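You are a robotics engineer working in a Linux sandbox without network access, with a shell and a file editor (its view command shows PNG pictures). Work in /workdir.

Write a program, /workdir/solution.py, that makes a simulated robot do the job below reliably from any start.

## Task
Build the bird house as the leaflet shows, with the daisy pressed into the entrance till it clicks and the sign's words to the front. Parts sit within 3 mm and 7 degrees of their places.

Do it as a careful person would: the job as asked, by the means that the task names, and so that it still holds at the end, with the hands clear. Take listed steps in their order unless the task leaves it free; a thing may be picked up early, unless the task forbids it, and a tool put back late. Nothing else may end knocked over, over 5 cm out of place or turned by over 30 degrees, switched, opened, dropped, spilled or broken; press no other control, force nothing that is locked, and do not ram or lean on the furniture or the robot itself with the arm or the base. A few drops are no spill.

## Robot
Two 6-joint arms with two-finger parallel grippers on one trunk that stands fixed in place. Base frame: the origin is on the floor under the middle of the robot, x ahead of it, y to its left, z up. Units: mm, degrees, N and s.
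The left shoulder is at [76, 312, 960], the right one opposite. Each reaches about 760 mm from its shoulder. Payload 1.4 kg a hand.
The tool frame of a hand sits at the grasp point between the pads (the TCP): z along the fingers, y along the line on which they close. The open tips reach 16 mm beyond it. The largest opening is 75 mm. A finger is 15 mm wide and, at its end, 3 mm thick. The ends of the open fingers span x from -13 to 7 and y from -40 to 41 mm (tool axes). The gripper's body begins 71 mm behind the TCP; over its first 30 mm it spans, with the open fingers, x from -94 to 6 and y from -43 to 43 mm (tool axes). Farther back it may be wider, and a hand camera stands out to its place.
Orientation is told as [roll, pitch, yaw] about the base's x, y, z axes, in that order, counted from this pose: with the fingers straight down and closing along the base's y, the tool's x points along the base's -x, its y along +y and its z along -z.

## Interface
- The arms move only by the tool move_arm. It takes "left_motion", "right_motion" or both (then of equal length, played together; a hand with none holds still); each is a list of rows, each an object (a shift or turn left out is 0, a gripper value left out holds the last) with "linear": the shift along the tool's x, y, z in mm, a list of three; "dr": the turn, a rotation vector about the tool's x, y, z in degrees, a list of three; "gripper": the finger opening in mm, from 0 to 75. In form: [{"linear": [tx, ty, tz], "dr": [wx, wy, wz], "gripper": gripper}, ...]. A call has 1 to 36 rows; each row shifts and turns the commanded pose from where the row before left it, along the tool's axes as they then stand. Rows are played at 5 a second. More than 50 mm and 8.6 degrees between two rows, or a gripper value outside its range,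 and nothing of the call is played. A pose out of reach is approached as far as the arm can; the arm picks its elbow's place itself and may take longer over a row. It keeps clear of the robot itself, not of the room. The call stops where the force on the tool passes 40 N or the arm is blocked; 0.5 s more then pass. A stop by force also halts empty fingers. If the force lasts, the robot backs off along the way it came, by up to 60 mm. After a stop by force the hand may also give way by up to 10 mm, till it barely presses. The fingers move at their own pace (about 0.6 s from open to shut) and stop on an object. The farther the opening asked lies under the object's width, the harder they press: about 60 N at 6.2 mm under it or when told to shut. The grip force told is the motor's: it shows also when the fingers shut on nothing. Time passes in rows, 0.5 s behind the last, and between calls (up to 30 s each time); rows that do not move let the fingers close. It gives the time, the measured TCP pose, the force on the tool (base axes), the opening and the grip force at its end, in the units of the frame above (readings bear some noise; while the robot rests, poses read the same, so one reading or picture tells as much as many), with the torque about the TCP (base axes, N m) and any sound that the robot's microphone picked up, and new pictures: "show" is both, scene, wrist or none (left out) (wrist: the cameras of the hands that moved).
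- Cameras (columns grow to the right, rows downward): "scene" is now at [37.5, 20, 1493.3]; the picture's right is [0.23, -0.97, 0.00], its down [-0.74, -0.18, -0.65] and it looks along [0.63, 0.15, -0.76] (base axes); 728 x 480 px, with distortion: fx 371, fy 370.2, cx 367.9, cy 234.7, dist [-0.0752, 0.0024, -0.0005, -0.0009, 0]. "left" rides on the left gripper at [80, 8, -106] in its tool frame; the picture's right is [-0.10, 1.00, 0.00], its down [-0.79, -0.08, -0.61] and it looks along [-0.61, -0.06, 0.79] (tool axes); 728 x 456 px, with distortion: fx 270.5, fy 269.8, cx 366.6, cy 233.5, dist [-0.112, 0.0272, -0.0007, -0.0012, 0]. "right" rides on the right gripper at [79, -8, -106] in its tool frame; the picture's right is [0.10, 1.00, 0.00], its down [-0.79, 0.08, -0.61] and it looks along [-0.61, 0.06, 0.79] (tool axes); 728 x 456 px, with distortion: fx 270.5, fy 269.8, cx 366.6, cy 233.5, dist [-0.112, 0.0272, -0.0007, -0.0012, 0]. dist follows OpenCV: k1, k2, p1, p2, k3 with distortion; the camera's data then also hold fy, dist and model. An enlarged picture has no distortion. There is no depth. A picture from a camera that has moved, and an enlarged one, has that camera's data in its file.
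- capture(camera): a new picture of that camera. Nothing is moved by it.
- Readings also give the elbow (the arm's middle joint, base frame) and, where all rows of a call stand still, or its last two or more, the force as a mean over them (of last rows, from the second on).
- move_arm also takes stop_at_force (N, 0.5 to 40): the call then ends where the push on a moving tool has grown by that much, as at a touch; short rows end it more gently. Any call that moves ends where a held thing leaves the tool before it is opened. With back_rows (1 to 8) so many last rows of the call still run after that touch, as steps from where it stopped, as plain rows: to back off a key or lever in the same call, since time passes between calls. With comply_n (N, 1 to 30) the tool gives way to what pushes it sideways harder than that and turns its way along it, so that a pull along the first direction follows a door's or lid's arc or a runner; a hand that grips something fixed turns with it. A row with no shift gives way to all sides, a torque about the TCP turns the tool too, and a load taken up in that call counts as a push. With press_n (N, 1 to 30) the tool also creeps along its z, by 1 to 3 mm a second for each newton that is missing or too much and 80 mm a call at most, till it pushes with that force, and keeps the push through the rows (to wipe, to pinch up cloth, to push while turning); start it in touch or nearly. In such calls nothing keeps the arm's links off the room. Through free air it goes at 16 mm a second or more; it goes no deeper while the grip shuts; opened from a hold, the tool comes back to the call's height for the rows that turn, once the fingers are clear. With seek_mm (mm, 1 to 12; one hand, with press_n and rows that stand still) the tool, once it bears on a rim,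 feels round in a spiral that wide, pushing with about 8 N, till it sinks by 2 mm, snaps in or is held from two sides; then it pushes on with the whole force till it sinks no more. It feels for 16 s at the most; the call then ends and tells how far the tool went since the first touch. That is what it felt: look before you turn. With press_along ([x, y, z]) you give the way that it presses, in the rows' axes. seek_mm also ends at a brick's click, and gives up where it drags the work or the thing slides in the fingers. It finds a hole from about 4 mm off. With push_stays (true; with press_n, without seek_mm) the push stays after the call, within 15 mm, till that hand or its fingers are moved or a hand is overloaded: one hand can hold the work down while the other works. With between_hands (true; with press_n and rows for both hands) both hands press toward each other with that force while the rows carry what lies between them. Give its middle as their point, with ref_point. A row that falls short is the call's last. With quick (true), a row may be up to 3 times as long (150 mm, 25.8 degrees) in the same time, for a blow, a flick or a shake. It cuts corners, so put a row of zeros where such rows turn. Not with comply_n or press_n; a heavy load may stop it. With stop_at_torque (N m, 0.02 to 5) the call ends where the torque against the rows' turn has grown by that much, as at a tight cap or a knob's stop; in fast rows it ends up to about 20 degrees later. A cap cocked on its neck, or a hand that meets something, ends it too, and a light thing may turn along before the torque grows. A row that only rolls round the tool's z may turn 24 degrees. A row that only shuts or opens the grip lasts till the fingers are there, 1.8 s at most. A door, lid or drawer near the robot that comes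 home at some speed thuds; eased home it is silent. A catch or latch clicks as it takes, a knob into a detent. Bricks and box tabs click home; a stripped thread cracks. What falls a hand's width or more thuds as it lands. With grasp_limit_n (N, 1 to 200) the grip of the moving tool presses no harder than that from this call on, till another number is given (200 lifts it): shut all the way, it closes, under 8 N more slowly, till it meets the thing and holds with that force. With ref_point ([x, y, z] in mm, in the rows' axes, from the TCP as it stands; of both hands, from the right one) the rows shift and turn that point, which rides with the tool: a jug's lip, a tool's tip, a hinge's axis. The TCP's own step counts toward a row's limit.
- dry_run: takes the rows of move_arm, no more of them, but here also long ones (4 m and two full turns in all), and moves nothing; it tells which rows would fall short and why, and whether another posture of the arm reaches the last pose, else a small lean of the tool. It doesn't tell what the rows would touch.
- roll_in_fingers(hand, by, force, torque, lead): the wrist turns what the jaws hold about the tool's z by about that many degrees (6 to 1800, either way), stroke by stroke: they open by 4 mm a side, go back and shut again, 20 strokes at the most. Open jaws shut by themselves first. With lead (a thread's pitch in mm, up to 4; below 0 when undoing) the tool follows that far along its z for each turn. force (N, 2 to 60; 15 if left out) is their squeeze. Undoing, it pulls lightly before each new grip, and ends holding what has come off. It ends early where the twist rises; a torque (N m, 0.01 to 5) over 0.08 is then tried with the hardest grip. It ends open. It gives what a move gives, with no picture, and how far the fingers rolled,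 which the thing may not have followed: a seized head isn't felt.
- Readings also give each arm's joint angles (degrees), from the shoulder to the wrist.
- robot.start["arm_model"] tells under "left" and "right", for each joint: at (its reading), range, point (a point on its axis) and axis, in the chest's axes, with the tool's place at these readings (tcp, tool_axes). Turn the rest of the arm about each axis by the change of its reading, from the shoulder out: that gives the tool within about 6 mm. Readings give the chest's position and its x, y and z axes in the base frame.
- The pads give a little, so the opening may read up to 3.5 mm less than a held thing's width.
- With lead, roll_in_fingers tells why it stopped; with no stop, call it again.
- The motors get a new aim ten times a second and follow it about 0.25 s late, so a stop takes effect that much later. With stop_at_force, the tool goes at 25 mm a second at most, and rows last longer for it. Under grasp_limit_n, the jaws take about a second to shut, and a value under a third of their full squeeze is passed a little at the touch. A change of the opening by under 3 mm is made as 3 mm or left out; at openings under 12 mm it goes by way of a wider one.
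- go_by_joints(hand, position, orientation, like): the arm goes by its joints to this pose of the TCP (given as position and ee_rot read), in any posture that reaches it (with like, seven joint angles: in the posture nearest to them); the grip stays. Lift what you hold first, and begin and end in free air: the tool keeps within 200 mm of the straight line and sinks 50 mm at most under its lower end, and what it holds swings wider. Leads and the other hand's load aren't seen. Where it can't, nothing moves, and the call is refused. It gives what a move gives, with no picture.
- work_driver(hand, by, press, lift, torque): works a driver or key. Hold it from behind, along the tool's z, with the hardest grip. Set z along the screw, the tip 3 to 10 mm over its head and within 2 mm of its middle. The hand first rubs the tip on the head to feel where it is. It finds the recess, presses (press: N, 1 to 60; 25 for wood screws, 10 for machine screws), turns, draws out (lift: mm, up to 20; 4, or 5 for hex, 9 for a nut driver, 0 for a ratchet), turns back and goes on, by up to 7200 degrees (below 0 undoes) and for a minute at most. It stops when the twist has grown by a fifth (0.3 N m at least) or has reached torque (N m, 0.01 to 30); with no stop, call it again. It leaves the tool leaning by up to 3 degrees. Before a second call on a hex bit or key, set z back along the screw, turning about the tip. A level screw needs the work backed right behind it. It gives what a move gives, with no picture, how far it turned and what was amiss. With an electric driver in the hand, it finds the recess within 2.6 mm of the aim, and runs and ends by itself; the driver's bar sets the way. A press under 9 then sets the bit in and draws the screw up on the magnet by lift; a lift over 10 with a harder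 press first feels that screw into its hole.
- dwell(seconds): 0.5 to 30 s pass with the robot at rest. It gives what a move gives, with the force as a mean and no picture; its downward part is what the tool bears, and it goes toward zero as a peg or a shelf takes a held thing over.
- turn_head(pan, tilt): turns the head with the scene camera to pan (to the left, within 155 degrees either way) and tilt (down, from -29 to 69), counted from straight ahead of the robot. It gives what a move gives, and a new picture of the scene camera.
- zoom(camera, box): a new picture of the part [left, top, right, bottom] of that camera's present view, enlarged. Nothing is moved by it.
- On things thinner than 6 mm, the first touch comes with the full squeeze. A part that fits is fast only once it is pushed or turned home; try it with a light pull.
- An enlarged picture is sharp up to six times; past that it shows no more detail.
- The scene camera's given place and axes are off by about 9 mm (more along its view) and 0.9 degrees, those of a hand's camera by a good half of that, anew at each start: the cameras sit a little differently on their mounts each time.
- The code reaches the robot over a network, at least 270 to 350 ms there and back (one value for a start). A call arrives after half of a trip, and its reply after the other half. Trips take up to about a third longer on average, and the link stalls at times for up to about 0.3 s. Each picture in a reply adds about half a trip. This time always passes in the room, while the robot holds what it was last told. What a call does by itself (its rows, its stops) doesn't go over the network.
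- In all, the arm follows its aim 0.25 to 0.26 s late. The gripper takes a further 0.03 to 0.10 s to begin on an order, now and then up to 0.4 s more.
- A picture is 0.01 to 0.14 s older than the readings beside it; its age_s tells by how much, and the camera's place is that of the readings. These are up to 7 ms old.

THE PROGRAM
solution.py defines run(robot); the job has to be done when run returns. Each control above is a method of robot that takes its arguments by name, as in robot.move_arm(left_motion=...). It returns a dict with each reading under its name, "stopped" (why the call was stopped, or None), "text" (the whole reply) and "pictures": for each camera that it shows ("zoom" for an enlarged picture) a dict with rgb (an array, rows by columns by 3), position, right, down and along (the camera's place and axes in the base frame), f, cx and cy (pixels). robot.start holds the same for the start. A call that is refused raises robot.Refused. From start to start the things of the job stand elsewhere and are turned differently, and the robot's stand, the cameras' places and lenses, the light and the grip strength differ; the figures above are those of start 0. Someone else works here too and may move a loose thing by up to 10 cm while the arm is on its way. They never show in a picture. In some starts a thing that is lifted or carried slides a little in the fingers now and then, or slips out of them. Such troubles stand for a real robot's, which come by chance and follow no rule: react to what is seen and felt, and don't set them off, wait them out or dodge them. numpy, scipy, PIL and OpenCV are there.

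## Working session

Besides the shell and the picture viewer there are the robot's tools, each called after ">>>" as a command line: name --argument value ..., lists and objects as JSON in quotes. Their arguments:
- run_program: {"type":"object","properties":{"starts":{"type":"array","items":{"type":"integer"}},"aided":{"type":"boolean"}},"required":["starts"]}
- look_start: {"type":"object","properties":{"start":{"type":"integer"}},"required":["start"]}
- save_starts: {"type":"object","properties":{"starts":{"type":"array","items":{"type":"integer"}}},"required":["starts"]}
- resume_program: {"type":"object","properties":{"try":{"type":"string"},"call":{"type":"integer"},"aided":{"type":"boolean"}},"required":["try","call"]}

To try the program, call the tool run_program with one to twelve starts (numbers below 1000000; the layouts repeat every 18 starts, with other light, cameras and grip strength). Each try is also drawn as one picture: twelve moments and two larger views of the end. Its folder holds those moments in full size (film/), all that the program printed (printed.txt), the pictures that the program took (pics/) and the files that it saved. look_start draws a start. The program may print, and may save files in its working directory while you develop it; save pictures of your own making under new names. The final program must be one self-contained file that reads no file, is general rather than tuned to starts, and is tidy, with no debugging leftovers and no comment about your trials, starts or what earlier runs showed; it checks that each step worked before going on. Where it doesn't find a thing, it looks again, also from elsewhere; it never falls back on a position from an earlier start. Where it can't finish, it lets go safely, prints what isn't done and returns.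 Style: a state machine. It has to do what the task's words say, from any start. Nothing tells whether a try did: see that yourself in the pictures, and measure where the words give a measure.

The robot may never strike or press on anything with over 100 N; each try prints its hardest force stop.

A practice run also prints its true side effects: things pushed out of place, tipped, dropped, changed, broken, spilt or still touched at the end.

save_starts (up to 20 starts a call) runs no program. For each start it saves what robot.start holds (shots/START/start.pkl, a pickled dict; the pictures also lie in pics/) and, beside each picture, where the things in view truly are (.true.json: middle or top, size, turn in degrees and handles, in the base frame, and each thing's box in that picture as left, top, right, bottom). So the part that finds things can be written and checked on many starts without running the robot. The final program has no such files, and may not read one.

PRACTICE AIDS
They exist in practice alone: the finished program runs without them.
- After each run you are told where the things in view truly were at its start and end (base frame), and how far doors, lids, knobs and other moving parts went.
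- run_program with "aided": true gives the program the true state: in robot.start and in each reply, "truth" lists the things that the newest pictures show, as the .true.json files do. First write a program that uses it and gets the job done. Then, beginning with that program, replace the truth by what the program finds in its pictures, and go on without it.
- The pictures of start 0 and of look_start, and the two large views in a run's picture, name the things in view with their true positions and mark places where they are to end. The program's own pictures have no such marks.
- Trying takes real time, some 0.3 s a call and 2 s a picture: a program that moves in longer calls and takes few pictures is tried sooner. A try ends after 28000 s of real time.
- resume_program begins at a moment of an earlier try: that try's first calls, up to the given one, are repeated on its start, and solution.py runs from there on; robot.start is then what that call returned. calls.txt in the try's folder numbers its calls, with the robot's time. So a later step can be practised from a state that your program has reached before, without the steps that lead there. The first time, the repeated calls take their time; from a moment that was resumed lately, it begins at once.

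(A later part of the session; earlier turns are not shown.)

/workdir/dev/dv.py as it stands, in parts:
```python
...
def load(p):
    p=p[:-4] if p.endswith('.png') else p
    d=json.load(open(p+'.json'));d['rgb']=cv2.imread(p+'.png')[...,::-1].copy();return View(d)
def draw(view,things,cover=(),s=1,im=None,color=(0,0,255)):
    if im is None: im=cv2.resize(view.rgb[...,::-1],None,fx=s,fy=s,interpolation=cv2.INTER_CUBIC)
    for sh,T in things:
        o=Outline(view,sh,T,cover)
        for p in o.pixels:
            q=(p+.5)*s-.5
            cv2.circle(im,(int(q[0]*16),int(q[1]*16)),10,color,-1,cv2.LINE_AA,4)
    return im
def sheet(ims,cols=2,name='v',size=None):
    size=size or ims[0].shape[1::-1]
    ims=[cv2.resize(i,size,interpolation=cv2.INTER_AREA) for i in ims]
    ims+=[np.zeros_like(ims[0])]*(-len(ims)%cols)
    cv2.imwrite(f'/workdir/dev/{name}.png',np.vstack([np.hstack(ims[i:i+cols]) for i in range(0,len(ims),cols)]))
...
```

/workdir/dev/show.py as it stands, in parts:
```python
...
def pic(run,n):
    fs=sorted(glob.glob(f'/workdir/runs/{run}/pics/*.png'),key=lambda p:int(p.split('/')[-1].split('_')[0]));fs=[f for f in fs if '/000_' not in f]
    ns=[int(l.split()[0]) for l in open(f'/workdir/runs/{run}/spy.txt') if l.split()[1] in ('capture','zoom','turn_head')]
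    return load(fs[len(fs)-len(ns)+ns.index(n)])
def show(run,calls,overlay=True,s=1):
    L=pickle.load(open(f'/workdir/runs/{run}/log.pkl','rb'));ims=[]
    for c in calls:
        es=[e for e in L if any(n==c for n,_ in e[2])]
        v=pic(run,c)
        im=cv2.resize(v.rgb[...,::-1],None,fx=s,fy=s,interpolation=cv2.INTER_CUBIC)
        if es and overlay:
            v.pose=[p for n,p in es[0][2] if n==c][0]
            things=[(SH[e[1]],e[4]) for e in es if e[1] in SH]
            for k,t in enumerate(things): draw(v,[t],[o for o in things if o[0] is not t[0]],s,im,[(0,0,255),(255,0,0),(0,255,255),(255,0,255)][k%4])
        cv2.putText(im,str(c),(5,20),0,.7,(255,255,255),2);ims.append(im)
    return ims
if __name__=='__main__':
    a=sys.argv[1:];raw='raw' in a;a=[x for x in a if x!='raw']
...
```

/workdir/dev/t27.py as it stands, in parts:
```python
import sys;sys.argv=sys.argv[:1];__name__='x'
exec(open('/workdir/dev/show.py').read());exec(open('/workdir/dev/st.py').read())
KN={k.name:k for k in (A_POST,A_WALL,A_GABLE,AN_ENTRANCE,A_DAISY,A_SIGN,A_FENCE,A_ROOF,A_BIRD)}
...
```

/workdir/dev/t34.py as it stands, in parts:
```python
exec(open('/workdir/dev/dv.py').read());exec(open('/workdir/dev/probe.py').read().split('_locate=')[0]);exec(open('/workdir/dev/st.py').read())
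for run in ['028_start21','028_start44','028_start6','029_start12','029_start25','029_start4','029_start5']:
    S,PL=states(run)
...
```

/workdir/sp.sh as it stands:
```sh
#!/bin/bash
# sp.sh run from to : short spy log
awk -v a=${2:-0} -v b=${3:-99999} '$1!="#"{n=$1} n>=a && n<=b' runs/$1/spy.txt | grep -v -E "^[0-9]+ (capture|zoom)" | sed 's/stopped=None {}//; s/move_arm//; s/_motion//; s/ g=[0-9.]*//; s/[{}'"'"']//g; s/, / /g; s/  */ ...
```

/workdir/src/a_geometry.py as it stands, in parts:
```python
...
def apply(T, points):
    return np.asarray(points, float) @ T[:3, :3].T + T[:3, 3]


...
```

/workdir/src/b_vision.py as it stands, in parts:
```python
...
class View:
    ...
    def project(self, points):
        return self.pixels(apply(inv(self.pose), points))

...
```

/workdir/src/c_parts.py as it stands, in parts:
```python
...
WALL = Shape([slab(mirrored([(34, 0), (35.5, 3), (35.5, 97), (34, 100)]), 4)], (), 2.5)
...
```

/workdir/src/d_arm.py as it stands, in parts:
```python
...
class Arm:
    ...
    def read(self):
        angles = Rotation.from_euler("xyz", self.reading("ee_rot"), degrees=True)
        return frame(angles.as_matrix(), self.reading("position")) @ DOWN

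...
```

View /workdir/dev/v.png

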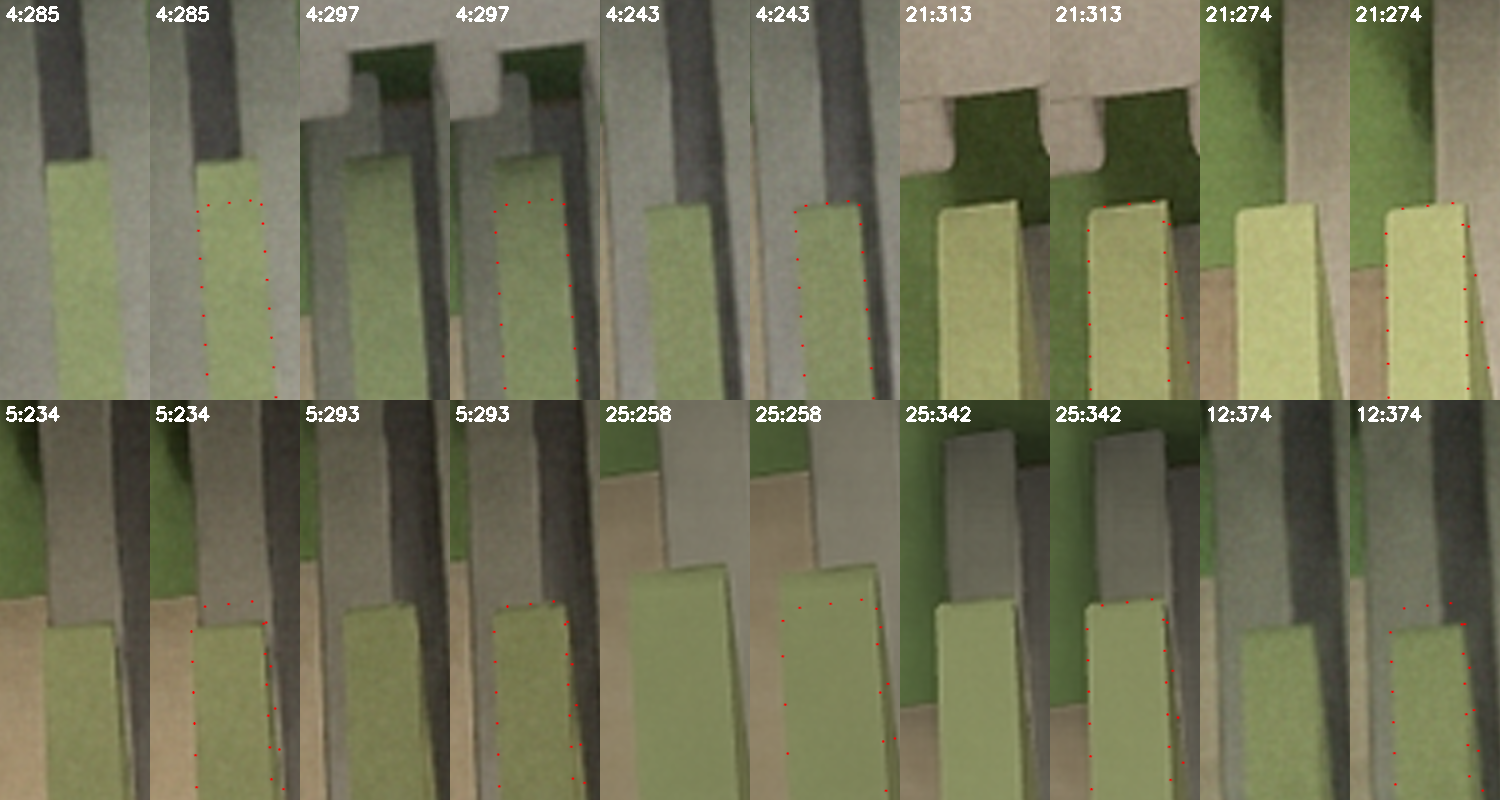

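```bash
cd /workdir && ./sp.sh 029_start21 535 690 130 | grep -v "^#   felt"
```

```text
535 left: 5 t=1031.8 p=[426.4 364.6 876.8] r=[-1.2 -37.3 -1.4] f=[-0.8 -0.1 0.9] gap=75.1 
536 left: 1 t=1032.9 p=[425.9 365.6 875.2] r=[-1.2 -36.9 -1.0] f=[-1.0 -0.1 0.7] gap=75.1 
537 left: 1 t=1034.0 p=[425.6 366.3 875.1] r=[-1.2 -36.9 -0.9] f=[0.0 0.6 0.3] gap=75.1 
538 left: 1 t=1035.7 p=[425.9 366.6 875.1] r=[-1.0 -37.0 -1.0] f=[-0.9 -0.3 0.6] gap=69.6 
539 left: 8 t=1038.2 p=[423.6 366.0 908.0] r=[-1.2 -36.4 -0.9] f=[0.2 -0.5 -1.1] gap=69.6 
# steady plain gable 6 L71/40
# carry plain gable 6 L71/40
540 left: 24 t=1044.0 p=[481.4 26.2 1005.7] r=[-1.9 -39.3 -0.2] f=[3.8 -3.4 1.9] gap=69.6 
# mouth [[0.1 6.5 21.0] [0.1 6.8 21.3]] rot [ 0.5 -0.2 0.2] lag [-2.7 1.6 5.4]
# insert plain gable 6 L71/40
543 left: 1 t=1047.4 p=[487.6 25.1 1002.5] r=[-2.1 -39.5 0.4] f=[6.1 -4.1 2.2] gap=69.6 
544 left: 4 t=1049.1 p=[488.2 24.4 993.0] r=[-2.0 -39.5 0.4] f=[-0.1 -0.7 1.4] gap=69.6 
# mouth [[-3.3 -0.1 8.3] [-3.3 0.4 8.7]] rot [ 0.2 -0.3 0.4] lag [-3.3 3.3 3.1]
547 left: 2 t=1052.5 p=[489.9 28.5 995.6] r=[-2.2 -39.5 0.1] f=[1.7 -1.7 1.4] gap=69.6 
548 left: 4 t=1054.3 p=[489.3 26.6 987.8] r=[-2.5 -39.9 0.1] f=[6.1 -3.5 2.1] gap=69.6 
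# mouth [[-0.1 -2.0 3.1] [-0.1 -2.3 3.3]] rot [-0. -0.1 -0.2] lag [-2.4 5. 2. ]
551 left: 4 t=1058.3 p=[487.7 28.8 995.8] r=[-2.4 -39.7 0.3] f=[5.5 -5.2 2.2] gap=69.6 
552 left: 4 t=1060.0 p=[487.2 28.2 987.5] r=[-2.8 -39.9 0.7] f=[1.6 -2.3 1.1] gap=69.6 
# mouth [[0.6 -0.6 2.8] [0.6 -0.1 2.6]] rot [-0.1 0.2 0.4] lag [-2.8 3.7 1.6]
555 left: 4 t=1064.1 p=[488.1 27.5 987.0] r=[-3.0 -40.4 0.5] f=[1.6 -0.9 3.0] gap=69.6 
# lead -2.6 -> [-0.4 -2.3 2.3 -0.6 0.3 0.1]
556 left: 20 t=1069.0 p=[489.4 26.4 986.2] r=[-3.3 -40.9 0.7] f=[0.8 -2.1 2.2] gap=69.6 
# rub -5.5 -> [-1.9 -4.6 1.5 -1.1 0.5 0.1]
# felt [0.0,0.0,2.3]
557 left: 5 t=1070.8 p=[486.9 28.5 1002.1] r=[-2.4 -40.0 0.1] f=[3.8 -2.8 2.7] gap=69.6 
558 left: 4 t=1072.5 p=[487.2 27.5 990.6] r=[-2.3 -39.9 0.0] f=[0.0 0.0 0.9] gap=69.6 
# mouth [[0.9 -0.7 5.7] [0.9 -0.4 5.9]] rot [-0.1 -0.2 0.2] lag [-2.6 3.6 1.6]
# felt [0.0,0.0,2.3]
561 left: 4 t=1076.3 p=[487.0 26.9 987.2] r=[-2.6 -40.1 0.1] f=[4.3 -3.1 2.7] gap=69.6 
# lead -2.6 -> [-0.2 -0.8 0.2 -0.3 0.1 0.1]
562 left: 20 t=1081.2 p=[489.5 25.8 986.5] r=[-3.3 -40.5 0.6] f=[1.2 -1.8 1.2] gap=69.6 
# rub -5.5 -> [-2.2 -4.2 -0.5 -0.7 0.6 0.2]
# felt [0.2,2.0,2.4]
563 left: 5 t=1083.0 p=[486.2 29.9 998.7] r=[-2.4 -39.7 0.0] f=[-5.1 3.9 -3.9] gap=69.6 
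564 left: 4 t=1084.7 p=[485.5 27.9 991.1] r=[-2.4 -39.7 -0.1] f=[1.0 -0.5 1.1] gap=69.6 
# mouth [[0.2 3.8 9.6] [0.2 3.8 9.2]] rot [1.6 0.3 0. ] lag [-1.9 2.9 1.4]
# felt [0.0,-0.0,5.5]
# felt [0.0,-0.0,5.5]
567 left: 4 t=1088.8 p=[485.0 26.3 997.4] r=[-2.0 -41.0 -0.4] f=[2.3 -1.5 0.7] gap=69.6 
568 left: 4 t=1090.4 p=[485.0 26.5 987.9] r=[-2.1 -41.1 -0.3] f=[0.7 -1.4 0.2] gap=69.6 
# mouth [[-0.9 1.5 6.2] [-0.9 1.7 6.5]] rot [ 0.2 -0.2 0.2] lag [-4.4 3.4 0.1]
# felt [0.0,-0.0,5.5]
571 left: 4 t=1094.5 p=[485.9 25.6 987.6] r=[-2.5 -41.4 -0.3] f=[5.3 -4.2 3.1] gap=69.6 
# lead -2.6 -> [-2.4 0. 0.5 -0.1 0.1 -0.1]
572 left: 20 t=1099.4 p=[488.1 27.3 986.6] r=[-3.0 -41.8 0.1] f=[1.5 -0.4 1.6] gap=69.6 
# rub -5.5 -> [-1.3 -2.9 -0.5 -0.5 0.4 -0. ]
# felt [0.0,-0.0,5.5]
573 left: 5 t=1101.3 p=[485.5 27.3 1003.2] r=[-2.6 -41.7 -0.2] f=[3.6 -2.8 1.0] gap=69.6 
574 left: 4 t=1102.9 p=[486.9 27.7 993.9] r=[-2.6 -41.6 -0.1] f=[-3.3 2.5 -2.1] gap=69.6 
575 left: 2 t=1104.2 p=[486.7 27.3 990.2] r=[-2.6 -41.6 -0.2] f=[0.4 -0.3 1.0] gap=69.6 
# Setback: the plate or board is not where it was.
# recover plain gable 6 L71/40
578 left: 4 t=1107.9 p=[486.6 27.3 990.1] r=[-2.5 -41.6 -0.2] f=[-0.8 -0.2 0.8] gap=69.6 
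579 left: 5 t=1109.8 p=[486.5 28.1 1011.9] r=[-2.7 -41.8 -0.1] f=[-1.3 1.1 -2.0] gap=69.6 
# survey plain gable 6 L71/40
580 left: 36 t=1118.0 p=[266.1 511.7 1013.4] r=[2.6 -9.4 45.7] f=[-0.8 -1.5 -0.9] gap=69.6 
581 left: 6 t=1120.1 p=[197.2 522.7 1019.0] r=[0.0 -5.1 55.0] f=[2.0 1.0 0.3] gap=69.6 
582 turn_head pan: 0 tilt: 52 t=1121.4 p=[195.1 -523.4 1020.3] r=[-0.1 -4.8 -55.0] f=[0.0 0.5 0.2] gap=28.1 
# choose plain gable None
# steady plain gable 6 L71/0.0
# carry plain gable 6 L71/0.0
585 left: 36 t=1131.2 p=[501.9 123.8 1003.6] r=[0.8 -35.4 5.6] f=[5.0 -2.1 2.2] gap=69.6 
586 left: 5 t=1133.2 p=[483.1 23.4 1004.7] r=[-2.5 -39.5 0.5] f=[-6.5 6.2 -3.1] gap=69.6 
# mouth [[-4.2 2.0 20.5] [-4.2 3.6 20.4]] rot [0.2 0.1 1.3] lag [-2. 4. 3.7]
# insert plain gable 6 L71/0.0
589 left: 1 t=1136.4 p=[486.0 26.6 1002.8] r=[-2.2 -39.7 -0.2] f=[-4.7 2.6 -3.5] gap=69.6 
590 left: 4 t=1138.0 p=[486.4 27.5 992.1] r=[-2.2 -39.7 -0.1] f=[0.5 -0.1 0.6] gap=69.6 
# mouth [[-1.2 1.3 7.3] [-1.2 1.8 7.7]] rot [ 0.1 -0.3 0.4] lag [-3.1 3.6 1.2]
593 left: 2 t=1141.4 p=[489.0 29.2 998.1] r=[-2.5 -39.8 -0.4] f=[1.2 -2.1 1.5] gap=69.6 
594 left: 4 t=1143.0 p=[488.4 29.5 987.1] r=[-2.3 -39.7 -0.5] f=[0.8 -1.9 -0.6] gap=69.6 
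# mouth [[1.1 -0.7 2.4] [1.1 -0.5 2.7]] rot [ 0.2 -0.2 0.2] lag [-3.3 3.3 0.1]
597 left: 4 t=1146.9 p=[489.2 27.7 986.8] r=[-3.1 -40.5 -0.1] f=[1.8 -0.6 2.0] gap=69.6 
# lead -2.6 -> [-1.9 -3.2 2.3 -0.6 0.4 0.1]
598 left: 20 t=1151.8 p=[490.0 26.2 986.1] r=[-3.8 -40.9 0.3] f=[1.5 -2.3 2.6] gap=69.6 
# rub -5.5 -> [-4.5 -4.9 1.7 -1. 0.9 -0. ]
# felt [0.0,0.0,2.3]
599 left: 5 t=1153.6 p=[487.5 28.3 1001.1] r=[-3.0 -40.0 -0.1] f=[-2.9 1.6 -2.2] gap=69.6 
600 left: 4 t=1155.3 p=[487.4 28.2 991.5] r=[-2.9 -39.8 -0.2] f=[0.8 -0.6 0.3] gap=69.6 
# mouth [[-0.1 -0.6 7.2] [-0.1 -0.4 6.8]] rot [0.1 0.3 0.1] lag [-2.5 4. 0.9]
# felt [-0.0,0.0,2.4]
603 left: 4 t=1159.1 p=[487.6 27.3 986.8] r=[-3.0 -40.3 -0.2] f=[2.3 -1.0 0.9] gap=69.6 
# lead -2.6 -> [-1.1 -1.8 -0. -0.4 0.4 0.1]
604 left: 20 t=1164.0 p=[488.0 26.1 986.3] r=[-3.2 -40.7 -0.2] f=[1.1 -1.8 1.7] gap=69.6 
# rub -5.5 -> [-2.6 -3. -0.5 -0.8 0.5 -0.1]
# felt [0.2,1.9,2.4]
605 left: 5 t=1166.0 p=[484.9 28.0 998.1] r=[-2.5 -40.1 -0.6] f=[-5.5 4.2 -2.2] gap=69.6 
606 left: 4 t=1167.7 p=[485.4 28.0 990.7] r=[-2.5 -40.1 -0.5] f=[1.9 -1.3 0.6] gap=69.6 
# mouth [[0.6 0.6 5.7] [0.6 0.8 5.6]] rot [-0.1 0.1 0.2] lag [-1.7 3.9 0.7]
# felt [0.1,1.4,1.8]
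609 left: 4 t=1171.6 p=[484.6 27.4 982.5] r=[-2.4 -40.0 -0.7] f=[-1.5 1.9 -2.1] gap=69.6 
# lead -2.6 -> [ 0. 0.2 -4.3 -0.1 0. 0. ]
610 left: 2 t=1172.9 p=[484.7 28.0 979.6] r=[-2.4 -40.0 -0.6] f=[1.9 -0.2 -0.5] gap=69.6 
# lead -5.5 -> [ 0.6 0.2 -7.2 -0.1 0. 0.1]
611 left: 2 t=1174.2 p=[485.0 28.5 973.0] r=[-2.4 -39.9 -0.6] f=[1.0 -0.9 0.6] gap=69.6 
612 left: 6 t=1176.2 p=[484.0 28.3 960.7] r=[-2.4 -39.9 -0.7] f=[0.4 0.0 -0.2] gap=69.6 
613 left: 6 t=1178.2 p=[483.6 28.1 948.9] r=[-2.5 -40.0 -0.7] f=[-0.2 0.5 0.2] gap=69.6 
614 left: 5 t=1180.1 p=[483.1 27.4 940.9] r=[-2.7 -40.1 -0.6] f=[0.6 0.0 -0.2] gap=69.6 
615 left: 4 t=1181.8 p=[483.2 26.9 934.8] r=[-2.8 -40.3 -0.7] f=[-0.6 0.0 1.8] gap=69.6 
616 left: 4 t=1183.4 p=[483.2 27.0 930.7] r=[-2.9 -40.3 -0.7] f=[-0.8 -0.6 1.9] gap=69.6 
617 left: 4 t=1185.1 p=[482.7 26.2 926.8] r=[-3.0 -40.4 -0.7] f=[-0.5 -0.6 2.6] gap=69.6 
618 left: 4 t=1186.7 p=[482.9 26.6 923.5] r=[-3.1 -40.5 -0.7] f=[-0.8 -0.3 2.6] gap=69.6 
619 left: 4 t=1188.4 p=[483.4 26.8 920.6] r=[-3.0 -40.5 -0.9] f=[-1.3 -0.5 2.5] gap=69.6 
620 left: 4 t=1190.0 p=[483.1 26.4 918.9] r=[-3.1 -40.6 -0.9] f=[-1.1 -0.3 2.7] gap=69.6 
621 left: 8 t=1192.5 p=[482.7 25.2 911.8] r=[-2.4 -40.3 -2.0] f=[-0.9 0.7 4.7] gap=69.6 
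622 left: 4 t=1194.2 p=[482.4 25.1 907.2] r=[-2.3 -40.3 -2.4] f=[-0.7 0.3 6.9] gap=69.6 
623 left: 4 t=1195.8 p=[481.6 24.0 904.5] r=[-2.3 -40.4 -2.6] f=[-2.1 1.2 6.9] gap=69.6 
624 left: 4 t=1197.5 p=[478.5 25.4 884.6] r=[-2.1 -38.4 -2.0] f=[-2.9 1.7 1.1] gap=69.6 
625 left: 4 t=1199.1 p=[478.1 25.6 884.1] r=[-2.4 -38.8 -1.8] f=[-0.6 -1.0 7.4] gap=69.6 
626 left: 7 t=1201.4 p=[477.8 24.6 886.2] r=[-2.5 -38.9 -2.0] f=[-0.7 1.2 -0.6] gap=69.6 
# push_home [-3.2 9.3 -0.2 1. 0.1 -1.3]
# release plain gable 6 L71/0.0
627 left: 1 t=1202.6 p=[478.5 24.5 886.9] r=[-2.4 -39.2 -2.0] f=[0.9 0.2 0.6] gap=75.1 
628 left: 8 t=1205.1 p=[466.0 23.7 926.9] r=[-2.6 -39.3 -2.1] f=[0.3 0.1 -0.3] gap=75.1 
# check plain gable 6 L71/0.0
# seat (np.False_ array([-0.9 0. 0.3 -0.8 -1.1 0.5]))
631 left: 2 t=1209.5 p=[464.1 18.6 958.5] r=[-2.6 -39.2 -2.2] f=[2.5 -0.7 -0.9] gap=75.1 
# seat False
# Setback: the plain gable is not to be seen in its place.
# recover plain gable 6 L71/0.0
# survey plain gable 6 L71/0.0
634 left: 36 t=1220.6 p=[264.8 509.1 1007.6] r=[2.3 -9.3 45.8] f=[0.0 -1.7 -1.2] gap=75.1 
635 left: 6 t=1222.6 p=[194.0 520.4 1017.6] r=[0.0 -5.2 55.0] f=[2.4 2.3 1.7] gap=75.1 
636 turn_head pan: 0 tilt: 52 t=1224.0 p=[195.1 -523.4 1020.3] r=[-0.1 -4.8 -55.0] f=[0.8 0.6 -0.4] gap=28.1 
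# choose plain gable None
# pick plain gable 6 L4/-40
641 left: 31 t=1234.7 p=[490.6 52.6 930.5] r=[2.5 40.3 89.4] f=[1.5 -0.2 1.9] gap=18.1 
644 left: 6 t=1238.0 p=[481.2 33.5 912.2] r=[2.4 40.5 88.2] f=[-0.1 0.2 0.8] gap=18.1 
645 left: 5 t=1239.8 p=[483.4 27.6 896.8] r=[2.8 40.4 88.0] f=[-3.3 1.5 0.5] gap=18.1 
646 left: 1 t=1240.9 p=[482.6 28.3 895.2] r=[3.0 39.8 88.2] f=[2.1 -0.3 0.3] gap=18.1 
647 left: 1 t=1242.1 p=[482.9 28.2 894.4] r=[3.4 39.6 88.4] f=[-1.1 0.0 0.0] gap=3.0 
648 left: 16 t=1246.2 p=[481.9 28.8 1011.5] r=[3.4 39.7 88.7] f=[2.9 -0.8 0.5] gap=3.0 
# steady plain gable 6 L4/-40
# carry plain gable 6 L4/-40
649 left: 4 t=1247.9 p=[490.4 25.7 1040.9] r=[1.1 40.7 90.3] f=[-3.8 0.6 -1.3] gap=3.0 
# mouth [[-8.0 -0.4 43.5] [-8.0 0.4 43.3]] rot [0.6 0.2 0.6] lag [-2.6 -0.2 -5.5]
# insert plain gable 6 L4/-40
652 left: 5 t=1251.2 p=[487.4 32.8 1018.2] r=[0.4 40.6 90.2] f=[1.0 -0.9 -0.5] gap=3.0 
653 left: 4 t=1252.8 p=[487.0 32.6 1009.4] r=[0.2 40.6 90.0] f=[1.8 -0.7 0.1] gap=3.0 
# mouth [[-2.4 3.0 12.3] [-2.4 3.9 12.2]] rot [-0.1 0. 0.7] lag [-3.9 -2.4 -4.7]
656 left: 1 t=1255.3 p=[489.5 34.1 1012.5] r=[-0.4 40.5 89.1] f=[-1.8 0.0 -0.7] gap=3.0 
657 left: 4 t=1257.0 p=[490.6 34.1 1002.2] r=[-0.1 40.4 89.3] f=[0.8 0.0 0.5] gap=3.0 
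# mouth [[-0.6 -0.6 4.7] [-0.6 -0.4 5.1]] rot [-0.3 -0.3 0.2] lag [-5.5 -2.8 -4. ]
660 left: 4 t=1260.4 p=[491.7 35.8 994.7] r=[0.1 40.7 89.0] f=[0.7 0.2 -0.3] gap=3.0 
# lead -2.6 -> [ 0.5 -1.1 -2.6 -0.2 -0. -0.2]
661 left: 2 t=1261.6 p=[492.1 35.8 993.0] r=[0.0 40.7 88.9] f=[0.3 0.5 0.4] gap=3.0 
# lead -5.5 -> [ 0.5 -1.7 -4.3 -0.2 -0. -0.3]
662 left: 2 t=1262.9 p=[493.1 36.8 988.6] r=[-0.1 40.7 88.9] f=[0.3 -1.0 -0.4] gap=3.0 
663 left: 4 t=1264.5 p=[492.7 36.8 977.0] r=[-0.2 40.8 88.7] f=[0.4 -0.2 0.5] gap=3.0 
664 left: 5 t=1266.4 p=[492.0 36.5 964.6] r=[0.1 40.8 88.9] f=[0.2 -0.4 0.3] gap=3.0 
665 left: 6 t=1268.4 p=[491.8 37.3 953.2] r=[0.3 40.7 89.0] f=[-0.2 0.0 0.8] gap=3.0 
666 left: 4 t=1270.1 p=[490.9 37.5 942.2] r=[0.6 40.8 89.2] f=[-1.1 -0.7 0.2] gap=3.0 
667 left: 4 t=1271.8 p=[490.3 36.8 931.5] r=[0.8 41.0 89.2] f=[0.1 1.0 1.1] gap=3.0 
668 left: 4 t=1273.4 p=[489.6 35.7 925.1] r=[0.6 41.4 88.9] f=[-0.1 -0.6 1.3] gap=3.0 
669 left: 4 t=1275.0 p=[489.9 35.5 920.2] r=[0.6 41.8 88.7] f=[-0.9 0.0 0.4] gap=3.0 
670 left: 4 t=1276.7 p=[489.4 34.9 917.5] r=[0.4 42.0 88.6] f=[-0.6 -0.3 2.0] gap=3.0 
671 left: 4 t=1278.4 p=[489.5 34.6 915.3] r=[0.5 42.2 88.6] f=[-2.0 1.0 2.8] gap=3.0 
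672 left: 4 t=1280.0 p=[489.6 33.7 912.6] r=[0.8 42.3 88.9] f=[-1.4 1.1 2.5] gap=3.0 
673 left: 4 t=1281.7 p=[489.9 33.9 911.6] r=[0.8 42.4 88.9] f=[0.4 1.7 2.4] gap=3.0 
674 left: 8 t=1284.2 p=[488.8 34.2 906.6] r=[0.6 42.0 88.1] f=[1.2 0.1 4.6] gap=3.0 
675 left: 2 t=1285.4 p=[488.4 34.2 905.3] r=[0.6 42.2 88.2] f=[-1.6 0.8 6.7] gap=3.0 
676 left: 6 t=1287.5 p=[488.4 34.7 902.9] r=[0.7 42.1 88.3] f=[-2.8 2.2 9.2] gap=3.0 
677 left: 2 t=1288.7 p=[488.4 34.9 902.8] r=[0.7 42.1 88.3] f=[-1.9 1.1 8.7] gap=3.0 
678 left: 12 t=1292.0 p=[488.8 35.2 905.3] r=[0.4 42.8 87.7] f=[-5.9 0.4 -0.1] gap=3.0 
# push_home [-4.6 2.5 8.4 0.1 2.1 -1.8]
# release plain gable 6 L4/-40
679 left: 1 t=1293.2 p=[489.3 34.9 906.0] r=[0.2 42.6 87.5] f=[-1.2 0.1 0.4] gap=11.8 
680 left: 8 t=1295.7 p=[490.3 65.0 935.0] r=[0.4 42.6 87.6] f=[-0.2 0.4 -0.6] gap=11.8 
# check plain gable 6 L4/-40
# seat False
683 left: 2 t=1298.2 p=[491.9 64.7 970.4] r=[0.5 42.6 87.6] f=[-4.9 0.6 -1.8] gap=11.8 
# seat False
# Setback: the plain gable is not to be seen in its place.
# recover plain gable 6 L4/-40
# survey plain gable 6 L4/-40
# give_up plain gable None
686 left: 31 t=1306.7 p=[196.5 526.6 1021.4] r=[-0.6 -4.9 54.8] f=[0.6 4.8 2.2] gap=11.8 
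```

```bash
cd /workdir && awk '$1>=559 && $1<=640' runs/029_start21/vision.txt | grep -E "post|gable" | cut -c1-170 | head -70; python dev/show.py 029_start21 584 607 608 630 raw
```

```text
560 plain gable sup=0.93 n=72 d=[ 0.88  0.84  0.2   0.3  -0.51 -0.17] at=[511.7  20.9 871.7] yaw=88.3 up=1.00
560 plain gable sup=0.93 n=72 d=[ 0.87  0.84  0.2   0.29 -0.5  -0.17] at=[511.7  20.9 871.7] yaw=88.3 up=1.00
560 post sup=0.82 n=97 d=[ 0.01  0.04 -0.02  0.02  0.01  0.14] at=[512.3  61.5 765.2] yaw=-0.8 up=1.00
560 post sup=0.33 n=111 d=[ 0.   -0.02  0.01  0.15  0.03 -1.52] at=[510.8 -22.1 766.5] yaw=-3.5 up=1.00
566 plain gable sup=0.93 n=72 d=[ 0.86  0.86  0.21  0.3  -0.49 -0.2 ] at=[509.6  21.1 872.2] yaw=88.1 up=1.00
566 plain gable sup=0.93 n=72 d=[ 0.86  0.86  0.21  0.3  -0.49 -0.2 ] at=[509.6  21.1 872.2] yaw=88.1 up=1.00
566 post sup=0.75 n=98 d=[ 0.01 -0.07  0.08  0.01  0.05  0.4 ] at=[517.1  62.8 762.5] yaw=-0.3 up=1.00
566 post sup=0.41 n=106 d=[ 0.02 -0.    0.05 -0.19  0.06 -0.9 ] at=[515.9 -20.7 763.3] yaw=-2.8 up=1.00
570 plain gable sup=0.93 n=72 d=[ 0.84  0.87  0.2   0.34 -0.49 -0.19] at=[511.9  20.1 869.2] yaw=88.1 up=1.00
570 plain gable sup=0.93 n=72 d=[ 0.84  0.87  0.21  0.34 -0.49 -0.19] at=[511.9  20.1 869.2] yaw=88.1 up=1.00
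570 post sup=0.77 n=98 d=[ 0.01 -0.11  0.06 -0.04 -0.03 -0.06] at=[517.4  62.3 762.4] yaw=-0.5 up=1.00
570 post sup=0.38 n=104 d=[-0.05 -0.02 -0.05 -0.21 -0.19 -1.1 ] at=[515.8 -21.  763.4] yaw=-3.1 up=1.00
577 plain gable sup=0.95 n=72 d=[ 0.81  0.86  0.18  0.33 -0.49 -0.18] at=[514.6  20.1 871.5] yaw=87.9 up=1.00
577 plain gable sup=0.95 n=72 d=[ 0.81  0.86  0.18  0.33 -0.49 -0.18] at=[514.6  20.1 871.5] yaw=87.9 up=1.00
584 post sup=0.90 n=119 d=[-0.14 -0.02 -0.18  0.02  0.08  0.65] at=[428.5  64.7 764.8] yaw=-91.0 up=1.00
584 post sup=0.48 n=87 d=[-0.08 -0.06 -0.06  0.08 -0.45 -0.67] at=[511.  -21.2 765.9] yaw=-2.5 up=1.00
584 post sup=0.84 n=98 d=[-0.05  0.16 -0.07  0.14  0.33 -1.58] at=[512.3  62.3 764.9] yaw=-1.9 up=1.00
584 post sup=0.70 n=111 d=[ 0.04 -0.08  0.07 -0.02 -0.25  0.52] at=[426.4 -19.8 765.6] yaw=-0.9 up=1.00
588 plain gable sup=0.93 n=71 d=[ 0.74  0.86  0.2   0.36 -0.44 -0.17] at=[506.8  16.3 885.7] yaw=88.6 up=1.00
588 plain gable sup=0.93 n=71 d=[ 0.74  0.87  0.2   0.37 -0.44 -0.17] at=[506.8  16.3 885.7] yaw=88.6 up=1.00
588 post sup=0.83 n=86 d=[-0.02  0.01 -0.1  -0.01  0.06  0.01] at=[510.8  61.7 764.5] yaw=-1.0 up=1.00
588 post sup=0.34 n=110 d=[-0.01  0.01 -0.02  0.14 -0.06  0.58] at=[508.6 -21.6 765.8] yaw=-2.0 up=1.00
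592 plain gable sup=0.94 n=72 d=[ 0.74  0.87  0.22  0.32 -0.44 -0.2 ] at=[511.1  21.1 873.3] yaw=88.4 up=1.00
592 plain gable sup=0.94 n=72 d=[ 0.74  0.87  0.22  0.32 -0.44 -0.2 ] at=[511.1  21.1 873.3] yaw=88.4 up=1.00
592 post sup=0.82 n=99 d=[ 0.04  0.04  0.03  0.02 -0.04 -0.11] at=[513.8  63.5 765.1] yaw=-0.6 up=1.00
592 post sup=0.36 n=106 d=[ 0.04 -0.03  0.05 -0.04  0.19 -1.13] at=[512.4 -20.  766.5] yaw=-3.1 up=1.00
596 plain gable sup=0.94 n=72 d=[ 0.73  0.9   0.23  0.34 -0.45 -0.14] at=[513.   22.9 868.3] yaw=88.0 up=1.00
596 plain gable sup=0.94 n=72 d=[ 0.73  0.9   0.23  0.33 -0.45 -0.14] at=[513.   22.9 868.3] yaw=88.0 up=1.00
596 post sup=0.79 n=96 d=[ 0.03 -0.    0.01 -0.01 -0.02  0.01] at=[513.8  63.  765.1] yaw=-0.7 up=1.00
596 post sup=0.36 n=110 d=[ 0.02 -0.02  0.04  0.    0.11 -1.24] at=[512.2 -20.4 766.5] yaw=-3.4 up=1.00
602 plain gable sup=0.94 n=72 d=[ 0.69  0.91  0.22  0.36 -0.42 -0.17] at=[512.3  20.6 872.7] yaw=87.9 up=1.00
602 plain gable sup=0.94 n=72 d=[ 0.69  0.91  0.22  0.35 -0.42 -0.17] at=[512.3  20.6 872.7] yaw=87.9 up=1.00
602 post sup=0.83 n=99 d=[ 0.02  0.02 -0.03  0.01  0.02  0.13] at=[513.2  62.  765. ] yaw=-0.6 up=1.00
602 post sup=0.33 n=112 d=[-0.    0.02  0.    0.07 -0.05 -1.21] at=[511.5 -21.4 766.4] yaw=-3.3 up=1.00
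608 plain gable sup=0.94 n=72 d=[ 0.68  0.93  0.21  0.37 -0.41 -0.15] at=[510.9  21.  871.9] yaw=87.8 up=1.00
608 plain gable sup=0.94 n=72 d=[ 0.68  0.93  0.21  0.37 -0.41 -0.15] at=[510.9  21.  871.9] yaw=87.8 up=1.00
608 post sup=0.81 n=96 d=[0.01 0.05 0.   0.01 0.02 0.04] at=[512.9  61.8 765.7] yaw=-0.6 up=1.00
608 post sup=0.35 n=108 d=[ 0.01 -0.03  0.03  0.03  0.07 -1.01] at=[511.2 -21.7 767. ] yaw=-3.2 up=1.00
630 plain gable sup=0.52 n=82 d=[-0.95  0.03  0.33 -0.75 -1.14  0.54] at=[511.3  19.5 766.3] yaw=89.4 up=1.00
633 plain gable sup=0.47 n=70 d=[-0.82  0.17 -0.17 -0.74 -1.09  1.07] at=[511.2  19.7 765.8] yaw=89.9 up=1.00
638 plain gable sup=0.11 n=58 d=[-1.52 -0.75  0.01 -0.02  0.02 -2.88] at=[444.3 362.3 756. ] yaw=-95.3 up=1.00
639 plain gable sup=0.18 n=41 d=[ 0.63  0.02  0.01  0.01 -0.43  0.47] at=[511.4  19.9 766. ] yaw=-90.5 up=1.00
639 plain gable sup=0.51 n=34 d=[ 0.45 -5.88 -4.31 -2.14  0.95 -1.78] at=[505.5  20.2 761.7] yaw=-92.8 up=1.00
640 post sup=0.90 n=119 d=[-0.1   0.02 -0.13  0.03  0.08  0.61] at=[428.5  64.4 764.8] yaw=-90.8 up=1.00
640 post sup=0.52 n=77 d=[-0.06  0.52 -0.05  0.17  0.06 -1.41] at=[511.2 -20.6 765.9] yaw=-3.1 up=1.00
640 post sup=0.71 n=56 d=[-0.06  0.12 -0.07  0.1   0.21 -3.59] at=[512.2  62.5 764.8] yaw=-3.6 up=1.00
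640 post sup=0.65 n=111 d=[-0.01 -0.09  0.07  0.05 -0.1   0.14] at=[426.6 -20.1 765.6] yaw=-1.1 up=1.00
```

View /workdir/dev/v.png

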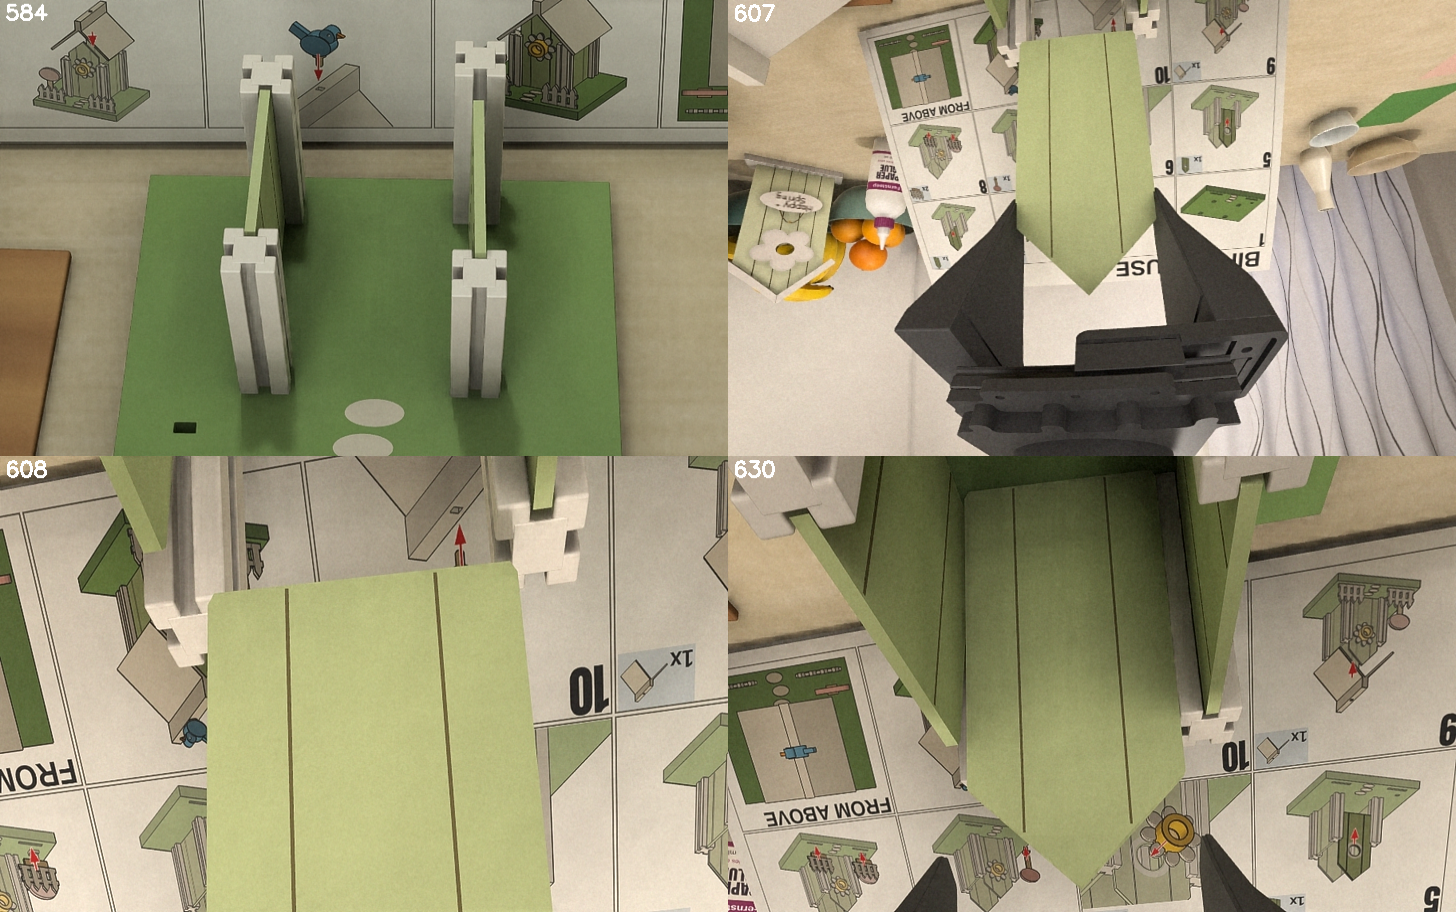

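```bash
cd /workdir && ./sp.sh 029_start21 262 283 130; awk '$1>=264 && $1<=299' runs/029_start21/vision.txt | cut -c1-170; python dev/show.py 029_start21 273 278 293 299
```

```text
# choose post None
# pick side wall 4 L4/30
265 left: 24 t=518.7 p=[308.8 268.4 883.9] r=[-0.9 -31.2 -90.7] f=[0.5 1.5 0.6] gap=18.1 
268 left: 6 t=521.9 p=[308.1 251.7 857.4] r=[-0.4 -31.1 -91.7] f=[1.0 1.1 1.8] gap=18.1 
269 left: 5 t=523.8 p=[306.6 242.4 843.0] r=[-0.7 -31.1 -91.0] f=[0.7 0.0 1.4] gap=18.1 
270 left: 1 t=525.0 p=[306.5 242.8 842.7] r=[-0.9 -31.1 -90.9] f=[-1.1 -0.7 0.0] gap=3.0 
271 left: 6 t=527.1 p=[305.6 243.0 874.0] r=[-1.7 -31.0 -90.3] f=[0.5 -0.1 -1.9] gap=3.0 
# steady side wall 4 L4/30
# carry side wall 4 L4/30
272 left: 23 t=532.6 p=[444.9 -13.6 999.0] r=[-2.1 -29.6 0.1] f=[-0.8 1.2 -1.1] gap=3.0 
# mouth [[-1.4 0.1 45.6] [-1.5 -1.0 45.4]] rot [-0.2 0.2 -1. ] lag [-0.2 -0.3 0.3]
# insert side wall 4 L4/30
275 left: 5 t=535.8 p=[446.5 -13.4 971.7] r=[-1.2 -29.4 0.5] f=[1.1 -1.4 0.5] gap=3.0 
276 left: 4 t=537.4 p=[446.3 -13.3 960.0] r=[-1.3 -29.3 0.5] f=[1.1 -1.0 0.4] gap=3.0 
# mouth [[-0.2 1.2 6.6] [-0.2 1.1 6.0]] rot [ 0.6 0.5 -0.1] lag [-2.4 -0.9 -2.6]
279 left: 4 t=540.4 p=[446.0 -13.2 951.3] r=[-2.0 -30.0 0.9] f=[1.2 -2.2 0.5] gap=3.0 
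# lead -2.6 -> [ 0.6 0.4 -2.4 -0. -0.2 -0. ]
280 left: 2 t=541.6 p=[446.8 -13.2 949.8] r=[-2.1 -30.1 1.0] f=[1.1 0.0 -0.5] gap=3.0 
# lead -5.5 -> [ 1.5 0.3 -3.9 -0.1 -0.3 0. ]
281 left: 2 t=542.9 p=[447.4 -13.6 947.6] r=[-2.3 -30.2 1.1] f=[0.3 -0.2 -0.3] gap=3.0 
282 left: 2 t=544.1 p=[448.0 -13.9 946.5] r=[-2.3 -30.3 1.1] f=[-0.7 0.6 -0.2] gap=3.0 
283 left: 5 t=546.0 p=[441.7 -11.0 929.2] r=[-0.9 -28.2 0.3] f=[2.6 -2.1 0.7] gap=3.0 
264 post sup=0.89 n=121 d=[ 0.03  0.03 -0.17 -0.13  0.03 -0.09] at=[428.6  64.5 765.3] yaw=-91.0 up=1.00
264 post sup=0.95 n=118 d=[-0.15 -0.16 -0.18 -0.12  0.54 -0.27] at=[511.  -21.3 766. ] yaw=-1.4 up=1.00
264 post sup=0.88 n=121 d=[-0.13  0.47 -0.19  0.08 -0.39  1.1 ] at=[512.2  62.6 765.1] yaw=-2.0 up=1.00
264 post sup=0.96 n=111 d=[ 0.01 -0.21 -0.06 -0.07 -0.34 -0.12] at=[426.5 -20.  765.5] yaw=-1.5 up=1.00
266 left sup=0.90 n=159 d=[ 0.6  -1.44 -1.17 -0.12  0.41 -0.24] at=[350.8 299.1 754.8] yaw=-92.7 up=1.00
267 side wall sup=0.91 n=45 d=[ 0.21  0.51 -0.06 -0.01 -0.25  0.04] at=[328.3 234.3 754.5] yaw=-92.6 up=1.00
267 side wall sup=0.91 n=45 d=[-0.26  0.6   0.13  0.02 -0.17  0.03] at=[328.4 234.8 754.7] yaw=-92.6 up=1.00
274 side wall sup=0.95 n=70 d=[-1.02 -0.17 -0.21  0.02  0.34 -0.06] at=[467.3 -20.9 910.9] yaw=-1.6 up=1.00
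274 side wall sup=0.95 n=70 d=[-1.01 -0.17 -0.22  0.02  0.33 -0.06] at=[467.3 -20.9 910.9] yaw=-1.6 up=1.00
274 plate sup=0.95 n=31 d=[ 0.25  0.6  -0.29 -0.08 -0.05  0.2 ] at=[448.   21.5 765.7] yaw=-91.0 up=1.00
274 post sup=0.75 n=16 d=[-0.1   0.02 -0.05 -0.1  -0.7   0.05] at=[427.1 -20.1 765.3] yaw=-1.1 up=1.00
274 post sup=0.87 n=165 d=[-0.1  -0.09 -0.09 -0.17  0.27 -0.4 ] at=[511.8 -21.3 765.7] yaw=-1.3 up=1.00
278 side wall sup=0.94 n=70 d=[-1.06 -0.19 -0.22  0.03  0.37 -0.05] at=[467.7 -19.4 872.2] yaw=-0.9 up=1.00
278 side wall sup=0.94 n=70 d=[-1.05 -0.19 -0.22  0.03  0.35 -0.05] at=[467.7 -19.4 872.2] yaw=-0.9 up=1.00
278 plate sup=0.95 n=33 d=[ 0.34 -0.25  0.34  0.01 -0.08 -0.1 ] at=[447.3  21.3 766.2] yaw=-91.1 up=1.00
278 post sup=0.82 n=91 d=[-0.02  0.02  0.05 -0.01 -0.01 -0.09] at=[426.3 -20.2 765.8] yaw=-1.4 up=1.00
278 post sup=0.87 n=107 d=[-0.02  0.05 -0.06  0.04  0.05 -0.35] at=[511.  -21.6 766.2] yaw=-1.8 up=1.00
293 plate sup=0.96 n=35 d=[ 1.33 -0.29  0.69  0.03 -0.12 -0.03] at=[447.1  20.5 766.7] yaw=-91.2 up=1.00
293 side wall sup=0.51 n=51 d=[ 0.11  0.08  0.12 -0.14  0.24 -0.19] at=[468.3 -21.9 766.9] yaw=-1.4 up=1.00
297 plate sup=0.98 n=164 d=[ 0.   -0.01  0.01 -0.   -0.   -0.01] at=[447.4  21.8 766. ] yaw=-91.2 up=1.00
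297 left sup=0.78 n=360 d=[ 0.01  0.03  0.02  0.   -0.    0.01] at=[352.3 299.7 756. ] yaw=-92.4 up=1.00
297 right sup=0.72 n=152 d=[-0.18  0.11  0.02 -0.   -0.   -0.05] at=[ 372.8 -275.6  756. ] yaw=-96.5 up=1.00
298 entrance gable sup=0.79 n=173 d=[ 0.17 -0.01 -0.05 -0.06 -0.04  0.02] at=[438.5 229.9 755.9] yaw=-92.5 up=1.00
299 post sup=0.89 n=121 d=[ 0.01  0.04 -0.16 -0.13  0.05 -0.02] at=[428.6  64.5 765.3] yaw=-91.0 up=1.00
299 post sup=0.58 n=98 d=[-0.01 -0.32 -0.02 -0.08 -0.14  0.53] at=[511.  -21.5 766. ] yaw=-1.3 up=1.00
299 post sup=0.89 n=121 d=[-0.14  0.47 -0.2   0.08 -0.38  1.05] at=[512.2  62.5 765.1] yaw=-2.0 up=1.00
299 post sup=0.68 n=112 d=[-0.07  0.22  0.01  0.07 -0.77  0.35] at=[426.3 -19.5 765.5] yaw=-1.1 up=1.00
299 side wall sup=0.87 n=20 d=[ 0.11  0.06  0.04 -0.34  0.24  0.51] at=[468.7 -20.5 766.2] yaw=-0.9 up=1.00
```

View /workdir/dev/v.png

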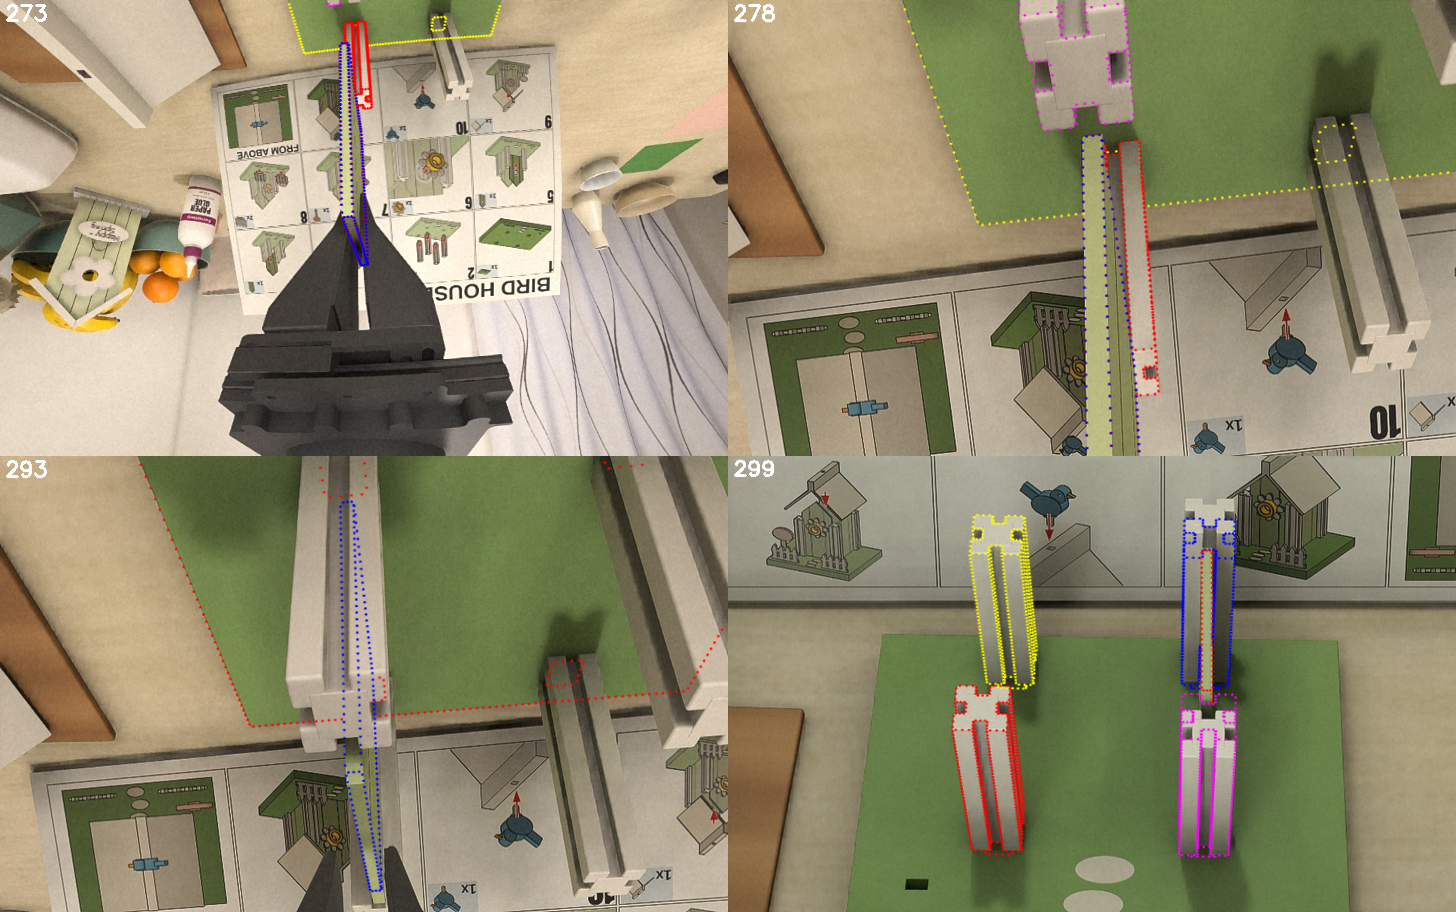

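```bash
cd /workdir && cat > dev/t35.py <<'P'
exec(open('/workdir/dev/show.py').read().split("if __name__")[0])
ims=[]
for run,c in [('029_start4',285),('029_start4',243),('029_start21',313),('029_start21',274),('029_start5',234),('029_start5',293),('029_start25',258),('029_start12',374)]:
    L=pickle.load(open(f'/workdir/runs/{run}/log.pkl','rb'))
    e=[e for e in L if e[0]==c and e[1]=='side wall'][0]
    v=pic(run,c-1);v.pose=[p for n,p in e[2] if n==c-1][0]
    T=e[4];ends=apply(T,[(34,0,100),(-34,0,100)])
    u=v.project(ends).mean(0).astype(int)
    for ov in (0,1):
        im=cv2.resize(v.rgb[...,::-1],None,fx=4,fy=4,interpolation=cv2.INTER_CUBIC)
        if ov: draw(v,[(WALL,T)],(),4,im)
        im=cv2.copyMakeBorder(im,300,300,300,300,0)[u[1]*4+300-220:u[1]*4+300+220,u[0]*4+300-90:u[0]*4+300+90].copy()
        cv2.putText(im,f'{run[9:]}:{c}',(5,20),0,.6,(255,255,255),2);ims.append(im)
sheet(ims,8)
P
python dev/t35.py
```

```text
(no output)
```

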